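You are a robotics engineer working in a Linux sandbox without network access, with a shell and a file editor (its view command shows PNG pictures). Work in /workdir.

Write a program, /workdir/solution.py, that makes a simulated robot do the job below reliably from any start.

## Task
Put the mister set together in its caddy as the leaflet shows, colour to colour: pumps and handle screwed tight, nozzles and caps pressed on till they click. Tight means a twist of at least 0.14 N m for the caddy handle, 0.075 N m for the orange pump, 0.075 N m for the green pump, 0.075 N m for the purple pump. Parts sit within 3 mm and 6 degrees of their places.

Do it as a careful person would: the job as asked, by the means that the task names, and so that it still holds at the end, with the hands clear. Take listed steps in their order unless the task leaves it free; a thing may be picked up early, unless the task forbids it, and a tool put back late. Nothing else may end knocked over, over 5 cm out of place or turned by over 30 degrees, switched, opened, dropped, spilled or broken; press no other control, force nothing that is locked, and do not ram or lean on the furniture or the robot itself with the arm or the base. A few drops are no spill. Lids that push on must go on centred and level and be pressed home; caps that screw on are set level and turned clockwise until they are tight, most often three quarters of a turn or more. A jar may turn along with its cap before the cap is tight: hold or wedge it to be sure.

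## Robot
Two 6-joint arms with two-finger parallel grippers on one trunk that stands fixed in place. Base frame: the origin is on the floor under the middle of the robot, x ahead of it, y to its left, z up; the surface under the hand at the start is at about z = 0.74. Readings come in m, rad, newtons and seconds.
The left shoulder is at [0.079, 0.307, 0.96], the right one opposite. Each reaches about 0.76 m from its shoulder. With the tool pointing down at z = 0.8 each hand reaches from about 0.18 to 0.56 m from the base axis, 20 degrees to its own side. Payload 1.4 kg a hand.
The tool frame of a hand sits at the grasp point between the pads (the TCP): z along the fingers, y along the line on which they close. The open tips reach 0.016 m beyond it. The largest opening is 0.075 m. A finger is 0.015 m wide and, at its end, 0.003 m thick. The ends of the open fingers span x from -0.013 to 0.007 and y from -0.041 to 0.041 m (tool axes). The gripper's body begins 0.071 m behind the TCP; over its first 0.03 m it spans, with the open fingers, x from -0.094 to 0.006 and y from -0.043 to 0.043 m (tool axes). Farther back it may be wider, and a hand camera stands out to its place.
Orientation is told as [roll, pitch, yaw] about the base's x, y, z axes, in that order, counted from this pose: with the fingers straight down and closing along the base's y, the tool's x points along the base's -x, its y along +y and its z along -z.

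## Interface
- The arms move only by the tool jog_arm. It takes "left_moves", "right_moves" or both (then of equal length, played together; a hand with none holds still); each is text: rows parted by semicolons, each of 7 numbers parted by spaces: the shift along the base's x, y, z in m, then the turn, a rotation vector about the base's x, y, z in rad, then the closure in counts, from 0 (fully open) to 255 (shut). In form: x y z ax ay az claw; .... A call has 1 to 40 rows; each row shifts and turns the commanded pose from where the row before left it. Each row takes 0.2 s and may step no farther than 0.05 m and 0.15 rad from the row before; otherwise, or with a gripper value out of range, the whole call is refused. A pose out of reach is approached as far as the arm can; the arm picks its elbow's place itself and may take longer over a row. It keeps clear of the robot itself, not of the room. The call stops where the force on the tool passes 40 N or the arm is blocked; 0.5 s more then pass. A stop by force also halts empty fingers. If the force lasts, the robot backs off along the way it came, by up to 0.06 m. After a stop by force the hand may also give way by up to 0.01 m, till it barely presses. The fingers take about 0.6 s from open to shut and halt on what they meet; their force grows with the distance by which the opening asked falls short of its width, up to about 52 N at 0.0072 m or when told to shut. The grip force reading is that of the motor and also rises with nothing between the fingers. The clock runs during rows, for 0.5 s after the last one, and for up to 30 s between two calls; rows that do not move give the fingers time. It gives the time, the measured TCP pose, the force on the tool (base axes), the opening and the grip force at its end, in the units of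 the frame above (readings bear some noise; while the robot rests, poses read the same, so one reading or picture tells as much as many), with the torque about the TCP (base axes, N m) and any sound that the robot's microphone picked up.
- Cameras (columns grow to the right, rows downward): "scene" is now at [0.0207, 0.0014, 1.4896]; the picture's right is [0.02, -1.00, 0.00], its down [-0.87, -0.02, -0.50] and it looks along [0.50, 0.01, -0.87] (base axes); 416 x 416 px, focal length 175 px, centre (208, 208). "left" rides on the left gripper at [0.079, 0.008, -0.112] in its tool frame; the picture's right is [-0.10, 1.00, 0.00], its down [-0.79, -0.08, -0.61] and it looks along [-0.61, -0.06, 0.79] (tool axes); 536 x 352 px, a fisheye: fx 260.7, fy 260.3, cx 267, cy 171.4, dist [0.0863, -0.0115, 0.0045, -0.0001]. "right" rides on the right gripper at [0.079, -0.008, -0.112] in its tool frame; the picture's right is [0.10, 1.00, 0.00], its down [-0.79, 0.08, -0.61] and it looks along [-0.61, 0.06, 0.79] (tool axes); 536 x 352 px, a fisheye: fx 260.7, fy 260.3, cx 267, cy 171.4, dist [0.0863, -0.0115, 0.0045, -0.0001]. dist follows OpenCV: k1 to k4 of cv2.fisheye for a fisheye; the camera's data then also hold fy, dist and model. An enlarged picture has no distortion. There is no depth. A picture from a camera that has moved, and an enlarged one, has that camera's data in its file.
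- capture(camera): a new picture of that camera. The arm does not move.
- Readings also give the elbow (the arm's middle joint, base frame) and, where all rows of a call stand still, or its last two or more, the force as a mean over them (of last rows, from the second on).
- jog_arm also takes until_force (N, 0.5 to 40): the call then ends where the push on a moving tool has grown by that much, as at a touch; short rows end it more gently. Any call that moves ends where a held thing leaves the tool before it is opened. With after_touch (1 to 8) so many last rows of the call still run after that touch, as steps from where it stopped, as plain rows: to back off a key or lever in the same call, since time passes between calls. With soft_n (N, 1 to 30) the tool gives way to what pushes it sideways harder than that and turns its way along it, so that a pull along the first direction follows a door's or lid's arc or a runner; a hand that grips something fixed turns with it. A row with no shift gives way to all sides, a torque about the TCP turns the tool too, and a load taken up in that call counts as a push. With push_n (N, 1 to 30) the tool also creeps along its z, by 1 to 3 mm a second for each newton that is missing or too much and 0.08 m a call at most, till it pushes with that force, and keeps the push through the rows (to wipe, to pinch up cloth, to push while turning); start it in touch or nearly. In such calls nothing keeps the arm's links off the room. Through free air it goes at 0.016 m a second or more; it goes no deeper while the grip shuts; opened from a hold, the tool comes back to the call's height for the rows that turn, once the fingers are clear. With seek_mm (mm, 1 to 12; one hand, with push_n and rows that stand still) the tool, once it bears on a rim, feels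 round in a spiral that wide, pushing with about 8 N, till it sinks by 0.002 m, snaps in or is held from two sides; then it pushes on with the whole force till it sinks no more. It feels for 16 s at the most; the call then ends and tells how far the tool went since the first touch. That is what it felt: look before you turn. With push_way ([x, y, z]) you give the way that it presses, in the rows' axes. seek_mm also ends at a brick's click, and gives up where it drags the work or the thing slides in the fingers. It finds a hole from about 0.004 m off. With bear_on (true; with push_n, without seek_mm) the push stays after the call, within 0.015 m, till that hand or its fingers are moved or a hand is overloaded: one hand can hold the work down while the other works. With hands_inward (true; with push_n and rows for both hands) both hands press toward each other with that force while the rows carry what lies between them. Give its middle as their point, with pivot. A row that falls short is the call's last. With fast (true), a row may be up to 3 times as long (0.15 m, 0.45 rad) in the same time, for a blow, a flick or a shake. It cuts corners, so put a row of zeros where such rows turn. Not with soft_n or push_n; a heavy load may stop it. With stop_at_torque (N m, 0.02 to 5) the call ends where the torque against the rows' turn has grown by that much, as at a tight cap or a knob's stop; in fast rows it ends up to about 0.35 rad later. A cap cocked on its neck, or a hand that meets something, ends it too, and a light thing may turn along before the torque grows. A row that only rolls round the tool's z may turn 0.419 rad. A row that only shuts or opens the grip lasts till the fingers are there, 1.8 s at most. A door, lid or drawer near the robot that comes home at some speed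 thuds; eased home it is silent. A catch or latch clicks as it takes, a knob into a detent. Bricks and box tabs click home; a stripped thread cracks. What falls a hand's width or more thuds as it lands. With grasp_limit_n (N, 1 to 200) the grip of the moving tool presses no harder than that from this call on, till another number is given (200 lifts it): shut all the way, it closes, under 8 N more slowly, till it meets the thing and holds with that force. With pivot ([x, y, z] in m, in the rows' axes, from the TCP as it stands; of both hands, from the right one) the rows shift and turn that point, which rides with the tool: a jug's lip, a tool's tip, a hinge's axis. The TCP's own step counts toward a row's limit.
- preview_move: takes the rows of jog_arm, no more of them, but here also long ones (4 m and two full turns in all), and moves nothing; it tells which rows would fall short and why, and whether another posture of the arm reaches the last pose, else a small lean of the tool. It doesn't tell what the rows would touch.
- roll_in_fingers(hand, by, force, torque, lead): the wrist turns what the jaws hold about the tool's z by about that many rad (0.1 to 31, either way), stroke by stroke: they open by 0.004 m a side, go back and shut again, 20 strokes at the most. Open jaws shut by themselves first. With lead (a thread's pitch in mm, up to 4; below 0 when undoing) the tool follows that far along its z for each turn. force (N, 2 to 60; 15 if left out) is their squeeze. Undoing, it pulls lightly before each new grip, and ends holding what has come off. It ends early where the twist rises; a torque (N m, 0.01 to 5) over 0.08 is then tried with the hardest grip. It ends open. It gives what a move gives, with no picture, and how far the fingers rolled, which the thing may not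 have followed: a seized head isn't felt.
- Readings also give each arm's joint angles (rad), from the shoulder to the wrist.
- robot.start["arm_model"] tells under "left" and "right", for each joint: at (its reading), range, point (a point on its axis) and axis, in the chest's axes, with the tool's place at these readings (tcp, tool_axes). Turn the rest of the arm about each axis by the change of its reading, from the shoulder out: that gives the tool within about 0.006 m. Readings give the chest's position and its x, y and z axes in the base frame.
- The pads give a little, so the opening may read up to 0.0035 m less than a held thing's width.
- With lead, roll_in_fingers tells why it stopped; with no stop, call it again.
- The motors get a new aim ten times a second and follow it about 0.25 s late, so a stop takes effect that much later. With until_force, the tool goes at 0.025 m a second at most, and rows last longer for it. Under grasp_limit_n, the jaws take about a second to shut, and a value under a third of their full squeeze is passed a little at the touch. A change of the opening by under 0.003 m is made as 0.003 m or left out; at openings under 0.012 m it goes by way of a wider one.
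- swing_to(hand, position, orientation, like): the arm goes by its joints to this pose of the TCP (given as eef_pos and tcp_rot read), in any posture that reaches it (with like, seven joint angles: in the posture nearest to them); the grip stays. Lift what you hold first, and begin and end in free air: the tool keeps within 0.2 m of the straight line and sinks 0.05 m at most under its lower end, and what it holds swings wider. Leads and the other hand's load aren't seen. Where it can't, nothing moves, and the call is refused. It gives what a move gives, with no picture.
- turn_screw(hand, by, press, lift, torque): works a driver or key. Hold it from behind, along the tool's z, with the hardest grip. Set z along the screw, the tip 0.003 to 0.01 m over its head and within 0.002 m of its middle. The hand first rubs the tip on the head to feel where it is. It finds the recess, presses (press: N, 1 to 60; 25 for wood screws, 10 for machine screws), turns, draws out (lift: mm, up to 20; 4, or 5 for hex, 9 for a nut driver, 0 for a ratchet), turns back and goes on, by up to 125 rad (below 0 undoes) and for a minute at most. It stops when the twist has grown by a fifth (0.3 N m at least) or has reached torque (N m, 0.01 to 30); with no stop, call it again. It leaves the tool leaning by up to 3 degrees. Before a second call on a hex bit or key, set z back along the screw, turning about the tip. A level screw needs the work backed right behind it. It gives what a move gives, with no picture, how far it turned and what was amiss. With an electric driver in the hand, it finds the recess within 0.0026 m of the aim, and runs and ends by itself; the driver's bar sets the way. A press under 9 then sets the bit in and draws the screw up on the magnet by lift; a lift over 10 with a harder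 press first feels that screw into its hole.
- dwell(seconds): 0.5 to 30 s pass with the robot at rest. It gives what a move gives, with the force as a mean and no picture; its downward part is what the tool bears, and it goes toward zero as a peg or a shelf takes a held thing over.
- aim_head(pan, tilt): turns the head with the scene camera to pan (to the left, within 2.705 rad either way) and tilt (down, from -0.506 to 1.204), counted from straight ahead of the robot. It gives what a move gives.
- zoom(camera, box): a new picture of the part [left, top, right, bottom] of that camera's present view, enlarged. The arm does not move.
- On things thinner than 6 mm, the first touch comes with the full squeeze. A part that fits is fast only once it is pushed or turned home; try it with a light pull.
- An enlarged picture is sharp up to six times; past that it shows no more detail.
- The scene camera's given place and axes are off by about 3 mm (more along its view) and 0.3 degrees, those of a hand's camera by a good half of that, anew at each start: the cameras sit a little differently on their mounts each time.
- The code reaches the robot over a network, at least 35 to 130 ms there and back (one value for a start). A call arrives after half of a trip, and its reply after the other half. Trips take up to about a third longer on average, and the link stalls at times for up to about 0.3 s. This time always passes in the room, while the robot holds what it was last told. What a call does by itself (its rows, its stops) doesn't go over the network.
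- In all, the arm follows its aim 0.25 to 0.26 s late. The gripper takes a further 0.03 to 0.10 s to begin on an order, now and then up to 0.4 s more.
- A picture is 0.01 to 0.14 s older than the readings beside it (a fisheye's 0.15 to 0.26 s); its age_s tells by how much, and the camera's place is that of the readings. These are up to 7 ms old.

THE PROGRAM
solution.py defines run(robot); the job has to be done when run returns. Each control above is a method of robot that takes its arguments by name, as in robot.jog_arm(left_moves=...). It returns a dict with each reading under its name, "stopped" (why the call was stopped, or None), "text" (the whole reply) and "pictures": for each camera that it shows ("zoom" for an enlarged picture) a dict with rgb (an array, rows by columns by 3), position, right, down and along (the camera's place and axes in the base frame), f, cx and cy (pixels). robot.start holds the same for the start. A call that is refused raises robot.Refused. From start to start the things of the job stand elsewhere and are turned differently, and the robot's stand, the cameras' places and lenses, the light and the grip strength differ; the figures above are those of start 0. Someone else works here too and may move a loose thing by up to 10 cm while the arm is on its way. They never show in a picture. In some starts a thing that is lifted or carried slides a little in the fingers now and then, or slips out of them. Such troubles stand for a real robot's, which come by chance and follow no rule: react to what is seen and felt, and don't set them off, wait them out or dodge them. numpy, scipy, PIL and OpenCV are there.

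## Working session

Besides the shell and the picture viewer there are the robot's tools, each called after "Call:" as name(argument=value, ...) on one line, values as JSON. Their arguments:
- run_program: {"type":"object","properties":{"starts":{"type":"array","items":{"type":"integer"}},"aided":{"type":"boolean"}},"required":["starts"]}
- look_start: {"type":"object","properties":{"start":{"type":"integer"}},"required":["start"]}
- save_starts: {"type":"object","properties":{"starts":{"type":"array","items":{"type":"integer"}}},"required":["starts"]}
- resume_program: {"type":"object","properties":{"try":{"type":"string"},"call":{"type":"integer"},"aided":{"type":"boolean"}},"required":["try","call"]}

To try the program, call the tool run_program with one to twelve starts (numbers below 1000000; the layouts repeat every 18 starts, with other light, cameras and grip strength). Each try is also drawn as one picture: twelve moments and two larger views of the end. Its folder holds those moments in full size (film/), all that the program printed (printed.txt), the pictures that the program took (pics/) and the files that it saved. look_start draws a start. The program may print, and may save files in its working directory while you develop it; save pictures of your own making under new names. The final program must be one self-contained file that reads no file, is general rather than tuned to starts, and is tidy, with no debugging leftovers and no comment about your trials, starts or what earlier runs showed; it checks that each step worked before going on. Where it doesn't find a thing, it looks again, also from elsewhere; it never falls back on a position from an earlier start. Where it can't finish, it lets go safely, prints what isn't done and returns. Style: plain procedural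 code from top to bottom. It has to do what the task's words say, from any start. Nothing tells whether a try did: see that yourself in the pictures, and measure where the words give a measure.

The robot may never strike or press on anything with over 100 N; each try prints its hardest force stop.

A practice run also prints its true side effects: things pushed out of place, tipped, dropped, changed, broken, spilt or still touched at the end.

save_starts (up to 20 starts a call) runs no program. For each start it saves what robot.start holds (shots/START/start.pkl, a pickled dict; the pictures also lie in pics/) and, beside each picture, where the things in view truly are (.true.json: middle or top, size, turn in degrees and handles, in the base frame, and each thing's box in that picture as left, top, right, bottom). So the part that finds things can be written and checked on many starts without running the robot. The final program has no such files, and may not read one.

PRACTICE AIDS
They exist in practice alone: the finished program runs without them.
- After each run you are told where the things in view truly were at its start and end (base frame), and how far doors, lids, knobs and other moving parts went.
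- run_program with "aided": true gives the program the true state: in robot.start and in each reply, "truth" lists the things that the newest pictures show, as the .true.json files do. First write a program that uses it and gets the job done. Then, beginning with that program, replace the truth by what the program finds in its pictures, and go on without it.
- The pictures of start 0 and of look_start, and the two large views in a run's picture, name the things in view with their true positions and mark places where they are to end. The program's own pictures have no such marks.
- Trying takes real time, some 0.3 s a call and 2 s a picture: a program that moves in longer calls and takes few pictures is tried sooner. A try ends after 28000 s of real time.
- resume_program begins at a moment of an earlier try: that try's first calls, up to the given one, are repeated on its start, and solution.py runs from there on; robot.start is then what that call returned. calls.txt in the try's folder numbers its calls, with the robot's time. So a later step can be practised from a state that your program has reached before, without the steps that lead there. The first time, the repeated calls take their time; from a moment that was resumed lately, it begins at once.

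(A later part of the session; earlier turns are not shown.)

View /workdir/tmp/m.png

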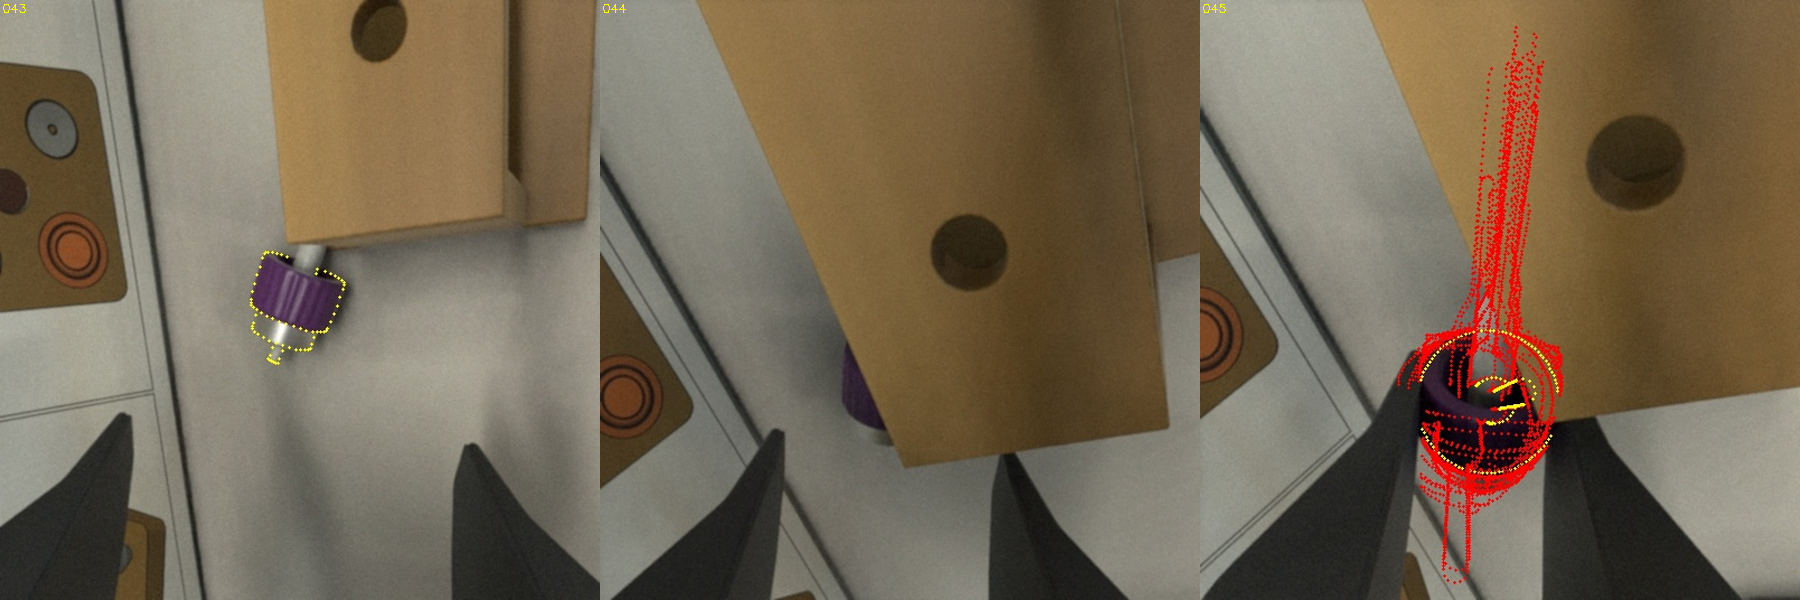

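```bash
cd /workdir && wc -l src/*.py && ls
```

```text
    72 src/dev.py
    65 src/devhook.py
    41 src/kin.py
   236 src/p1_geometry.py
   166 src/p2_motion.py
   140 src/p3_shapes.py
   186 src/p4_vision.py
    86 src/p5_calibration.py
   155 src/p6_planning.py
   403 src/p7_survey.py
   389 src/p8_handling.py
   530 src/p9_assembly.py
    33 src/vis.py
  2502 total
exp
pics
runs
shots
solution.py
src
src_bak_039
src_bak_040
src_bak_042
src_bak_043
start0
tmp
tools
```

```bash
cd /workdir && cat src/p9_assembly.py
```

```text
# ---------------------------------------------------------------- setting a part on its seat

# For each kind: the height of its place over its seat's foot; how far above that place it begins its way down, passes
# over its seat, meets the seat's mouth and comes to rest by itself; and the step by which it feels for the mouth.
FITS = {kind: dict(zip(('place', 'rise', 'clear', 'mouth', 'rest', 'step'), np.array(heights) * MM)) for kind, heights in {
    'funnel': (9, 50, 17, 16.8, 0, 1.2), 'bottle': (9, 50, 17.6, 17.5, 0, 1.2), 'pump': (17.5, 95, 65.2, 10.2, 6, 3.0),
    'nozzle': (79.2, 40, 7.7, 7.55, 7.5, 0.9), 'cap': (71, 52, 22, 8.3, 8, 1.0), 'handle': (28.4, 42, 12.6, 12.3, 4, 1.6)}.items()}
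# Steps ahead of the camera, the way in which a picture tells least, and across.
SEARCH = ((0, 0), (-1, 0), (1, 0), (0, 0), (-2, 0), (2, 0), (-0.5, -0.6), (0.5, 0.6), (-0.5, 0.6), (0.5, -0.6), (-3, 0), (3, 0))
PUSH_GRIPS = {'nozzle': 45, 'cap': 35}


def seat_of(name):
    kind, colour = PARTS[name]
    return {'pump': '%s bottle' % colour, 'nozzle': '%s pump' % colour, 'cap': '%s pump' % colour}.get(kind, 'caddy')


def place_of(name):
    kind, colour = PARTS[name]
    across = {'bottle': SOCKETS.get(colour), 'funnel': FUNNEL_HOLE}.get(kind, (0, 0))
    return things[seat_of(name)]['pose'] @ shift([*across, FITS[kind]['place']])


def stack_under(name):
    """The parts that are set in the socket where this one belongs, from the bottle up."""
    below = itertools.takewhile(lambda other: other != name, PARTS)
    return [other for other in below if PARTS[other][1] == PARTS[name][1] and other in things and things[other]['state'] == 'set']


def moved_to(pose, place):
    """A round part's pose, brought to a place with as little turning as it needs."""
    pose = swing(pose[:3, 2], place[:3, 2]) @ pose
    return shift(place[:3, 3] - pose[:3, 3]) @ pose


def refit_caddy(view, reach):
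    """Fit the caddy to a picture, starting from where it would stand level on the table. Tells how well it shows."""
    before = things['caddy']['pose']
    before = standing_at([*before[:2, 3], heading(before[:, 0])], world['table'])
    pose, share, _ = fit(view, [('caddy', np.eye(4))], before, before @ shift(UP * CADDY_TOP),
                         [reach, reach, 1 * MM, 0.002, 0.002, 5 * reach], reach, others_than('caddy'))
    if share > 0.6:
        set_caddy(pose)
    return share


def glance_at_caddy(hand):
    refit_caddy(look(hand, apply(things['caddy']['pose'], UP * CADDY_TOP), 0.11), 6 * MM)


def refit_seat(view, name, reach):
    """Fit what a part goes on to a picture: the caddy, or the stack in its socket. Tells how well it shows."""
    if seat_of(name) == 'caddy':
        return refit_caddy(view, reach)
    stack = stack_under(name)
    pieces = [(things[part]['kind'], inverse(things[stack[0]]['pose']) @ things[part]['pose']) for part in stack]
    socket = place_of(stack[0])
    pose, share, _ = fit(view, pieces, socket, socket, [1.5 * MM, 1.5 * MM, 1 * MM, 0.008, 0.008, 0], reach, others_than(*stack))
    if share > 0.5:
        for part, (_, inner) in zip(stack, pieces):
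            things[part]['pose'] = pose @ inner
    return share


def look_at_seat(hand, name):
    """A picture of a part together with its seat."""
    ends = np.array([middle_of(things[name]), place_of(name)[:3, 3] - UP * 15 * MM])
    return look(hand, ends.mean(0), length(ends[1] - ends[0]) / 2 + (70 if seat_of(name) == 'caddy' else 30) * MM)


def check_both(hand, name, reach):
    """Measure the held part and its seat in one picture."""
    view = look_at_seat(hand, name)
    check_load(hand, view)
    if refit_seat(view, name, reach) < 0.5 and in_picture(view, project(view, place_of(name)[:3, 3]), 40):
        raise Trouble('the seat of the %s is not where it was' % name)


def lip_of(name):
    """The point of a part, in its own frame, that meets the seat's mouth."""
    return UP * (56 * MM if things[name]['kind'] == 'pump' else 0)


def enter(hand, name, spin):
    """Bring a held part down on its seat. Plunges that end in the air show by how much the aim must be trimmed."""
    arm, kind, lip = arms[hand], things[name]['kind'], lip_of(name)
    heights = FITS[kind]
    lead = lead_down(hand, shift(UP * heights['mouth']) @ spin @ inverse(arm['hold']))
    trim = np.zeros(3)

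    def go_to(height, drop):
        goal = shift(offset) @ moved_to(spin, place_of(name)) @ shift(UP * height)
        plunge(hand, shift(trim) @ goal @ inverse(arm['hold']), max(drop, height_over_place(name) - height), lead)
        miss = apply(things[name]['pose'], lip) - apply(goal, lip)
        say('   plunge to %.1f' % (height * 1000), 'miss', miss * 1000, 'trim', trim * 1000)
        if max(length(miss), length(trim)) > 14 * MM:
            raise Trouble('the %s is held up on its way down' % name)
        return miss

    ahead, correction = level(heading(spin[:3, 3] - camera_now(hand)[:3, 3])), np.zeros(3)
    for attempt, (out, across) in enumerate(SEARCH[:1] * (kind in PUSH_GRIPS) + SEARCH):
        wanted = (out * ahead + across * np.cross(UP, ahead)) * heights['step']
        offset = wanted + correction
        say('  attempt', name, attempt, 'correction %.1f %.1f' % (correction @ ahead * 1000, np.cross(ahead, correction)[2] * 1000))
        if attempt == 0:
            trim = trim - go_to(heights['clear'] + 13 * MM, 18 * MM)
        trim = trim - go_to(heights['clear'] + 6 * MM, 18 * MM) * (0.8 if attempt == 0 else 0.3)
        check_both(hand, name, 4 * MM)
        if kind == 'pump' and any(go_to(heights['clear'] - depth, 18 * MM)[2] > 4 * MM for depth in (8 * MM, 24 * MM)):
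            continue
        for count in range(5):
            miss = go_to(heights['mouth'] + 4.5 * MM, 18 * MM)
            trim = trim - 0.5 * miss
            if length(miss[:2]) < (0.45 + 0.1 * count) * MM and abs(miss[2]) < 2 * MM:
                break
        if kind in PUSH_GRIPS:
            go_to(heights['mouth'] - 1.5 * MM, 24 * MM)
            squeeze(hand, PUSH_GRIPS[kind])
            sink(hand, 0, arm['hold'][:3, 3], 2)
            arm['touch'] = tool_now(hand)
            height, aside = seen_on_seat(hand, name, wanted)
            centred = kind == 'cap' or length(aside) < 1.1 * MM  # a nozzle that is pressed off centre jams on the stem
            if centred and press_home(hand, name, height if height > heights['mouth'] - 3 * MM else None, wanted):
                return
            if not comes_free(hand, name):
                return
            correction = np.clip(correction - 0.85 * aside, -6 * MM, 6 * MM)
        else:
            go_to(heights['mouth'] - (3 if kind == 'pump' else 6.5) * MM, 27 * MM)
            if kind == 'pump' or height_over_place(name) < heights['mouth'] - 3.5 * MM:
                sink(hand, max(height_over_place(name) - heights['rest'], 0), apply(arm['hold'], lip), 3)
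                return
        arm['swing'] = LOOSE_SWING
    raise Trouble('the %s does not go in' % name)


def height_over_place(name):
    return apply(inverse(place_of(name)), things[name]['pose'][:3, 3])[2]


def inspect(hand, name, heights):
    """Look at a part that has been left on its seat at one of some heights. Gives its height over its place."""
    thing = things[name]
    thing['pose'] = place_of(name) @ shift(UP * heights[0])
    view = look_at_seat(hand, name)
    refit_seat(view, name, 4 * MM)
    starts = [place_of(name) @ shift(UP * height) for height in heights]
    others = others_than(name, *stack_under(name)[1:])
    pose, share, _ = max((fit(view, [(thing['kind'], np.eye(4))], start, start, [0.5 * MM, 0.5 * MM, 2 * MM, 0.02, 0.02, 0],
                              3 * MM, others) for start in starts), key=lambda result: result[1])
    off = apply(inverse(place_of(name)), pose[:3, 3])
    say('  inspect', name, 'off', off * 1000, 'tilt %.1f' % np.degrees(angle_between(pose[:3, 2], UP)), 'share %.2f' % share)
    if share < 0.5:
        del things[name]
        raise Trouble('the %s is not on its seat' % name)
    thing['pose'] = pose
    return off[2]


def seen_on_seat(hand, name, wanted=0.0):
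    """Where a held part is from where it is wanted, by a picture alone, which holds also while a load bends the arm.

    The picture gives a sight line. Gives the part's height over its place if it is centred, and how far it is aside
    if it rests on its seat's mouth.
    """
    view = look_at_seat(hand, name)
    check_load(hand, view)
    seat, place = ['caddy'] if seat_of(name) == 'caddy' else stack_under(name), place_of(name)
    pieces = [(things[part]['kind'], inverse(place) @ things[part]['pose']) for part in seat]
    pose, share, _ = fit(view, pieces, place, place, [5 * MM] * 3 + [0.03] * 3, 11 * MM, others_than(*seat), 0)
    if share < 0.5:
        raise Trouble('the seat of the %s does not show' % name)
    eye, foot = apply(place @ inverse(pose), [view['eye'], things[name]['pose'][:3, 3]]) - place[:3, 3] - wanted
    ray = unit(foot - eye)
    over = foot - ray * (foot[:2] @ ray[:2]) / (ray[:2] @ ray[:2])
    beyond = np.clip((FITS[things[name]['kind']]['mouth'] - over[2]) * ray[2] / (ray[2] ** 2 + 0.03), -4 * MM, 4 * MM)
    say('   seen height %.1f beyond %.1f across %.1f dep %.0f' % (over[2] * 1000, beyond * 1000, np.cross(unit(ray * [1, 1, 0]), over)[2] * 1000, -np.degrees(np.arcsin(ray[2]))),
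        'foot', foot * 1000, 'tilt', np.degrees(pose[:2, 2]))
    return over[2], (over + beyond * ray) * [1, 1, 0]


def press_home(hand, name, touch=None, wanted=0.0):
    """Press a held part down harder and harder till it snaps. Tells whether it has been pressed in full.

    Given the height at which the part touched, stop early if it does not give way from there.
    """
    arm = arms[hand]
    aim, load, caught = arm['aim'], bearing(hand, arm['q'], arm['hold'][:3, 3], 1.0), True
    for force in range(3, 28, 3):
        try:
            send(hand, np.linspace(arm['aim'], aim + force * load, 4)[1:])
        except Stopped:
            break
        say('   press', force, world['reading'][hand + '_ft_force'], 'height %.1f' % (height_over_place(name) * 1000))
        if force == 9 and touch is not None and not arm['snapped']:
            caught = seen_on_seat(hand, name, wanted)[0] < touch - 0.7 * MM
        if arm['snapped'] or not caught:
            break
    send(hand, np.linspace(arm['aim'], aim, force // 4 + 2)[1:])
    things[name]['presses'] = things[name].get('presses', 0) + caught
    return caught or arm['snapped']


def comes_free(hand, name):
    """Lift a held part a little and tell whether its seat stays behind; if that comes along, put both back."""
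    tool, height = tool_now(hand), min(seen_on_seat(hand, name)[0], FITS[things[name]['kind']]['mouth'] + 2 * MM)
    glide(hand, shift(UP * 12 * MM) @ tool, 0.3, learn=False)
    if seen_on_seat(hand, name)[0] > height + 3 * MM:
        arms[hand]['touch'] = None
        return True
    glide(hand, tool, 0.3, learn=False)
    press_home(hand, name)
    return False


def count_as_set(name):
    things[name].update(state='set', pose=place_of(name))


def leave_on_seat(hand, name):
    """Let go of a part on its seat, and see how it sits."""
    thing = things[name]
    kind, heights = thing['kind'], FITS[thing['kind']]
    highest = {'pump': 14 * MM, 'handle': 7.5 * MM}.get(kind, 4.5 * MM)
    if kind in PUSH_GRIPS and not arms[hand]['snapped']:
        highest = 1.8 * MM if thing.get('presses', 0) > 1 else -np.inf
    let_go(hand, 'started')
    back_off(hand)
    height = inspect(hand, name, [heights['rest'] * (kind in THREADS), heights['mouth']])
    thing.update({'out of sight': True, 'seen closely': True})
    if height > highest or angle_between(thing['pose'][:3, 2], UP) > 0.09:
        thing['state'] = 'started' if kind in (*PUSH_GRIPS, 'pump') else 'loose'
        raise Trouble('the %s has not gone home' % name)
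    if kind not in THREADS:
        count_as_set(name)


def set_on_seat(hand, name, spin):
    """Bring a held part to its seat and leave it there, pushed home unless it is to be screwed."""
    hover = shift(UP * FITS[things[name]['kind']]['rise']) @ spin @ inverse(arms[hand]['hold'])
    travel(hand, motor_angles(hand, hover)[0], pace=0.7)
    rest(hand)
    if seat_of(name) != 'caddy':
        glance_at_caddy(hand)
    check_both(hand, name, 8 * MM)
    enter(hand, name, spin)
    leave_on_seat(hand, name)


def press_again(name):
    """Take hold of a part that has not gone home and press it home, or else lift it off."""
    hand = grasp(name)
    squeeze(hand, PUSH_GRIPS[things[name]['kind']])
    press_home(hand, name)
    if arms[hand]['snapped'] or not comes_free(hand, name):
        leave_on_seat(hand, name)
    else:
        lift(hand, 30 * MM)


# ---------------------------------------------------------------- screwing

# For each kind: the thread's pitch.
THREADS = {'pump': 3 * MM, 'handle': 1 * MM}
STROKE_STEP = np.radians(6)


def plan_strokes(name):
    """The hand, and its poses about the foot of a part, for the longest easy stroke clockwise."""
    kind, foot = things[name]['kind'], shift(place_of(name)[:3, 3] + UP * FITS[things[name]['kind']]['rest'] / 2)
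    best = (-np.inf, None, None)
    for hand, lean in itertools.product(HANDS, np.radians(np.arange(-20, 61, 10))):
        yaws = azimuth_from(hand, foot[:3, 3]) + np.arange(np.pi, -np.pi, -STROKE_STEP)
        tools = np.array([turn(UP * yaw) for yaw in yaws]) @ inverse(hold_for(kind, lean))
        cost = strain_of(hand, foot @ tools, GRIPS[kind][1] + 12 * MM, around(name), 12 * MM)
        q = motor_angles(hand, foot @ tools)[0]
        cost[1:][np.abs(np.diff(q, axis=0)).max(1) > 0.4] = np.inf
        for count in range(4, 19):
            windows = np.lib.stride_tricks.sliding_window_view(cost, count + 1)
            scores = 5 * np.log(count) - (windows.max(1) + windows.mean(1)) / 2
            if scores.max() > best[0]:
                best = (scores.max(), hand, tools[np.argmax(scores):][:count + 1])
                note = (np.degrees(lean), count * 6, windows[np.argmax(scores)].max())
    if best[1] is None:
        raise Cramped('neither hand has room to turn the %s' % name, foot[:3, 3])
    say(' strokes', name, best[1], 'lean %.0f sweep %d cost %.1f' % note)
    return best[1:]


def twist_of(reading, hand, axis):
    """The clockwise twist (N m) that the hand gives about the upright line through a point."""
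    lever = np.array(reading[hand + '_eef_pos']) - axis
    return (np.array(reading[hand + '_moment']) + np.cross(lever, reading[hand + '_ft_force']))[2]


def stroke_once(hand, name, tools, grip, push, **stop):
    """Grip a part, turn it while bearing down, let go and turn back. Gives the angle turned and the twist at its end."""
    arm, kind = arms[hand], things[name]['kind']
    tools = shift(things[name]['pose'][:3, 3]) @ tools
    axis = things[name]['pose'][:3, 3] + UP * GRIPS[kind][0]
    point = apply(inverse(tools[0]), axis)
    path = motor_angles(hand, tools)[0]
    follow(hand, [path[0]], 0.3, learn=False)
    if not squeeze(hand, grip, GRIPS[kind][1]):
        raise Trouble('the fingers have missed the %s' % name)
    pressed = np.array([q + bearing(hand, q, point, push) for q in path])
    pressed += np.clip(np.gradient(pressed, axis=0) / 0.003, -1, 1) * arm['band'] - arm['bias']
    send(hand, np.linspace(arm['aim'], pressed[0], push // 5 + 2)[1:])
    before = tool_now(hand)
    try:
        reading = send(hand, pressed[1:], **stop)
    except Stopped as stopped:
        reading = stopped.args[1]
        if not stop or 'orque' not in str(reading['stopped']):
            raise
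    turned = -rotation_vector(tool_now(hand) @ inverse(before))[2]
    twist = twist_of(reading, hand, axis)
    say('   stroke grip %d push %d: turned %.0f twist %.3f' % (grip, push, np.degrees(turned), twist), reading['stopped'],
        'at', (apply(tool_now(hand), point) - axis) * 1000, 'F', reading[hand + '_ft_force'])
    end = np.argmin(length(path - arm['q']))
    send(hand, np.linspace(arm['aim'], arm['q'] - arm['bias'], push // 5 + 2)[1:])
    open_to(hand, GRIPS[kind][1] + 12 * MM)
    follow(hand, path[end::-1], 0.8, learn=False)
    return turned, twist, bool(reading['stopped'])


def screw_pump(hand, name, tools):
    """Run a pump down on its bottle, then tighten it while bearing down so hard that the bottle holds in its socket."""
    height, turned, tightened = inspect(hand, name, [height_over_place(name)]), 0.0, 0.0
    while tightened < np.radians(240):
        if turned > np.radians(2200):
            raise Trouble('the %s does not run down its thread' % name)
        push = 24 if height < 1.5 * MM else 6 + 6 * int(turned / np.radians(400))
        angle = 0.0
        while angle < np.radians(130):
            angle += max(stroke_once(hand, name, tools, 45 if push > 10 else 25, min(push, 24))[0], STROKE_STEP)
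        turned += angle
        tightened += angle * (push >= 24 and height < 1.5 * MM and turned > np.radians(750))
        height = inspect(hand, name, [max(height - angle / (2 * np.pi) * THREADS['pump'], 0), height])
    if height > 1.5 * MM:
        raise Trouble('the %s is not down on its bottle' % name)


def screw_handle(hand, name, tools):
    """Turn the handle till two strokes in a row end early against a firm twist."""
    thing = things[name]
    turned, checked, firm, limit = thing.get('turned', 0.0), -np.inf, 0, 0.17
    while firm < 2:
        if turned > np.radians(3000) or limit > 0.45:
            raise Trouble('the handle does not come tight')
        height = max(FITS['handle']['rest'] - turned / (2 * np.pi) * THREADS['handle'], 0)
        if turned > checked + np.radians(240):
            checked = turned
            inspect(hand, name, [height])
        thing['pose'] = place_of(name) @ shift(UP * height)
        angle, twist, stopped = stroke_once(hand, name, tools, 26 if turned < np.radians(1900) else 40, 8,
                                            stop_at_torque=limit + 0.05 * firm)
        turned = thing['turned'] = turned + max(angle, STROKE_STEP)
        firm = firm + 1 if stopped and turned > np.radians(1000) else 0
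        limit += 0.04 * (stopped and not firm)
    if inspect(hand, name, [0.0]) > 4 * MM:
        raise Trouble('the handle is not down on the caddy')


def screw(name):
    hand, tools = plan_strokes(name)
    kind = things[name]['kind']
    start = shift(things[name]['pose'][:3, 3]) @ tools[0]
    take_turn(hand)
    open_to(hand, GRIPS[kind][1] + 16 * MM)
    travel(hand, motor_angles(hand, shift(unit(UP - start[:3, 2]) * 40 * MM) @ start)[0])
    rest(hand)
    glance_at_caddy(hand)
    inspect(hand, name, [height_over_place(name)])
    glide(hand, shift(things[name]['pose'][:3, 3]) @ tools[0], 0.3)
    (screw_pump if kind == 'pump' else screw_handle)(hand, name, tools)
    count_as_set(name)
    back_off(hand)
    glance_at_caddy(hand)


# ---------------------------------------------------------------- the job

def is_set(name):
    return name in things and things[name]['state'] == 'set'


def cost_of_taking(name):
    return min([option['cost'] for option in grasps_of(name, False) or grasps_of(name, True)], default=HOPELESS)


def fenced_in(name):
    """Whether a part would be much harder to take than now, once its turn has come and the caddy has filled."""
    now, cost = dict(things), cost_of_taking(name)
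    for other, (kind, colour) in PARTS.items():
        if other != name and STEPS.index(kind) <= STEPS.index(PARTS[name][0]):
            things[other] = dict(new_thing(kind, place_of(other), colour), state='set')
    later = cost_of_taking(name)
    things.clear()
    things.update(now)
    say('  fence', name, 'now %.0f later %.0f' % (cost, later))
    return later > max(AWKWARD, cost + REGRASP_COST)


def clear_the_way():
    """Move aside those parts near the caddy that it would fence in."""
    for name, (kind, _) in PARTS.items():
        if (kind in STEPS[2:] and name in things and things[name]['state'] == 'loose' and not things[name].get('moved')
                and distance_to(things['caddy'], middle_of(things[name])) < 0.12 and fenced_in(name)):
            move_aside(name)


def make_room(name, point):
    """Move aside the loose part that is nearest to a point where a hand finds no room for another part."""
    near = [(float(distance_to(thing, point)), other) for other, thing in things.items()
            if other in PARTS and other != name and thing['state'] == 'loose' and not thing.get('moved')]
    if near and min(near)[0] < 0.2:
        move_aside(min(near)[1])


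def put_in(name):
    """Take a part from wherever it is to its place, putting it down on the way where one grasp will not do."""
    if holder() and arms[holder()]['load'] != name:
        move_aside(arms[holder()]['load'])
    if name not in things:
        survey([name], 6)
    if name not in things:
        raise Trouble('the %s is not to be seen' % name)
    if things[name]['state'] == 'loose':
        things[name]['aside'] = False
    if things[name]['state'] == 'started' and things[name]['kind'] in PUSH_GRIPS:
        press_again(name)
    for _ in range(4):
        if things[name]['state'] in ('loose', 'held'):
            hand = holder() or pick(name)
            pose, on_seat = plan_put(hand, name)
            (set_on_seat if on_seat else put_down)(hand, name, pose)
    if things[name]['state'] == 'started':
        screw(name)
    if not is_set(name):
        raise Trouble('the %s does not get to its place' % name)


def over_seat(name, leeway):
    """How high a part is over its place, if it is within some leeway of the line up from there."""
    foot = apply(inverse(place_of(name)), things[name]['pose'][:3, 3]) if seat_of(name) in things else np.ones(3)
    return foot[2] if length(foot[:2]) < leeway and foot[2] > -20 * MM else np.inf


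def free_hand(hand):
    """Bring a hand out of where it got into trouble. It keeps what it holds, unless that may be caught on its seat."""
    arm, name = arms[hand], arms[hand]['load']
    if name and not still_held(hand):
        let_go(hand, 'loose')
        del things[name]
    elif name and arm['touch'] is not None:
        glide(hand, arm['touch'], 0.3, learn=False)
        let_go(hand, 'started')
        things[name]['pose'] = place_of(name) @ shift(UP * FITS[things[name]['kind']]['mouth'] / 2)
    elif name:
        lift(hand, max(40 * MM, FITS[things[name]['kind']]['rise'] - over_seat(name, 30 * MM)))
        if not refit_load(hand, look_at(hand, name, 10 * MM)):
            things[name]['aside'] = True
    if not arm['load'] and tool_now(hand)[2, 3] < world['table'] + 0.2:
        open_to(hand, min(arm['width'] + 8 * MM, FULL_OPENING))
        back_off(hand)


def recover():
    """After a trouble: get the hands clear and look at the table again."""
    world['upset'] = True
    for hand in HANDS:
        free_hand(hand)
    survey([], 0)


def attempt(step, *arguments):
    """Run a step. Gives the trouble that it ran into, if any."""
    try:
        step(*arguments)
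    except (Trouble, world['robot'].Refused) as trouble:
        print('Trouble:', trouble.args[0])
        say('TROUBLE', trouble.args[0], _tb.format_exc().count(', in ') and [line.split(', in ')[-1] for line in _tb.format_exc().split('\n') if ', in ' in line])
        return trouble
    return None


def went_well(step, *arguments):
    """Run a step, and recover if it runs into trouble."""
    world['trouble'] = attempt(step, *arguments)
    for _ in range(3 if world['trouble'] else 0):
        if not attempt(recover):
            break
    return not world['trouble']


def assemble():
    """Put in the parts step by step, those for the far sockets first, turning to another when one gives trouble."""
    tries, step = dict.fromkeys(PARTS, 0), STEPS[0]
    for _ in range(3):
        if went_well(clear_the_way):
            break
    while not all(map(is_set, PARTS)):
        kind = next(PARTS[name][0] for name in PARTS if not is_set(name))
        if kind != step:
            step = kind
            went_well(survey, [], 0)
        held = holder() and arms[holder()]['load']
        name = min((name for name in PARTS if PARTS[name][0] == kind and not is_set(name)),
                   key=lambda name: (name != held, tries[name], -length(place_of(name)[:2, 3])))
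        if tries[name] == 7:
            return
        tries[name] += 1
        if not went_well(put_in, name) and isinstance(world['trouble'], Cramped) and tries[name] > 1:
            went_well(make_room, name, world['trouble'].args[1])


def run(robot):
    start_up(robot)
    if any(not attempt(get_ready) for _ in range(4)):
        assemble()
    for _ in range(2):
        if holder():
            went_well(move_aside, arms[holder()]['load'])
    for hand in HANDS:
        if arms[hand]['load']:
            attempt(let_go, hand, 'loose')
        attempt(park, hand)
    undone = [name for name in PARTS if not is_set(name)]
    print('Not done: ' + ', '.join(undone) if undone else 'The mister set is together.')
```

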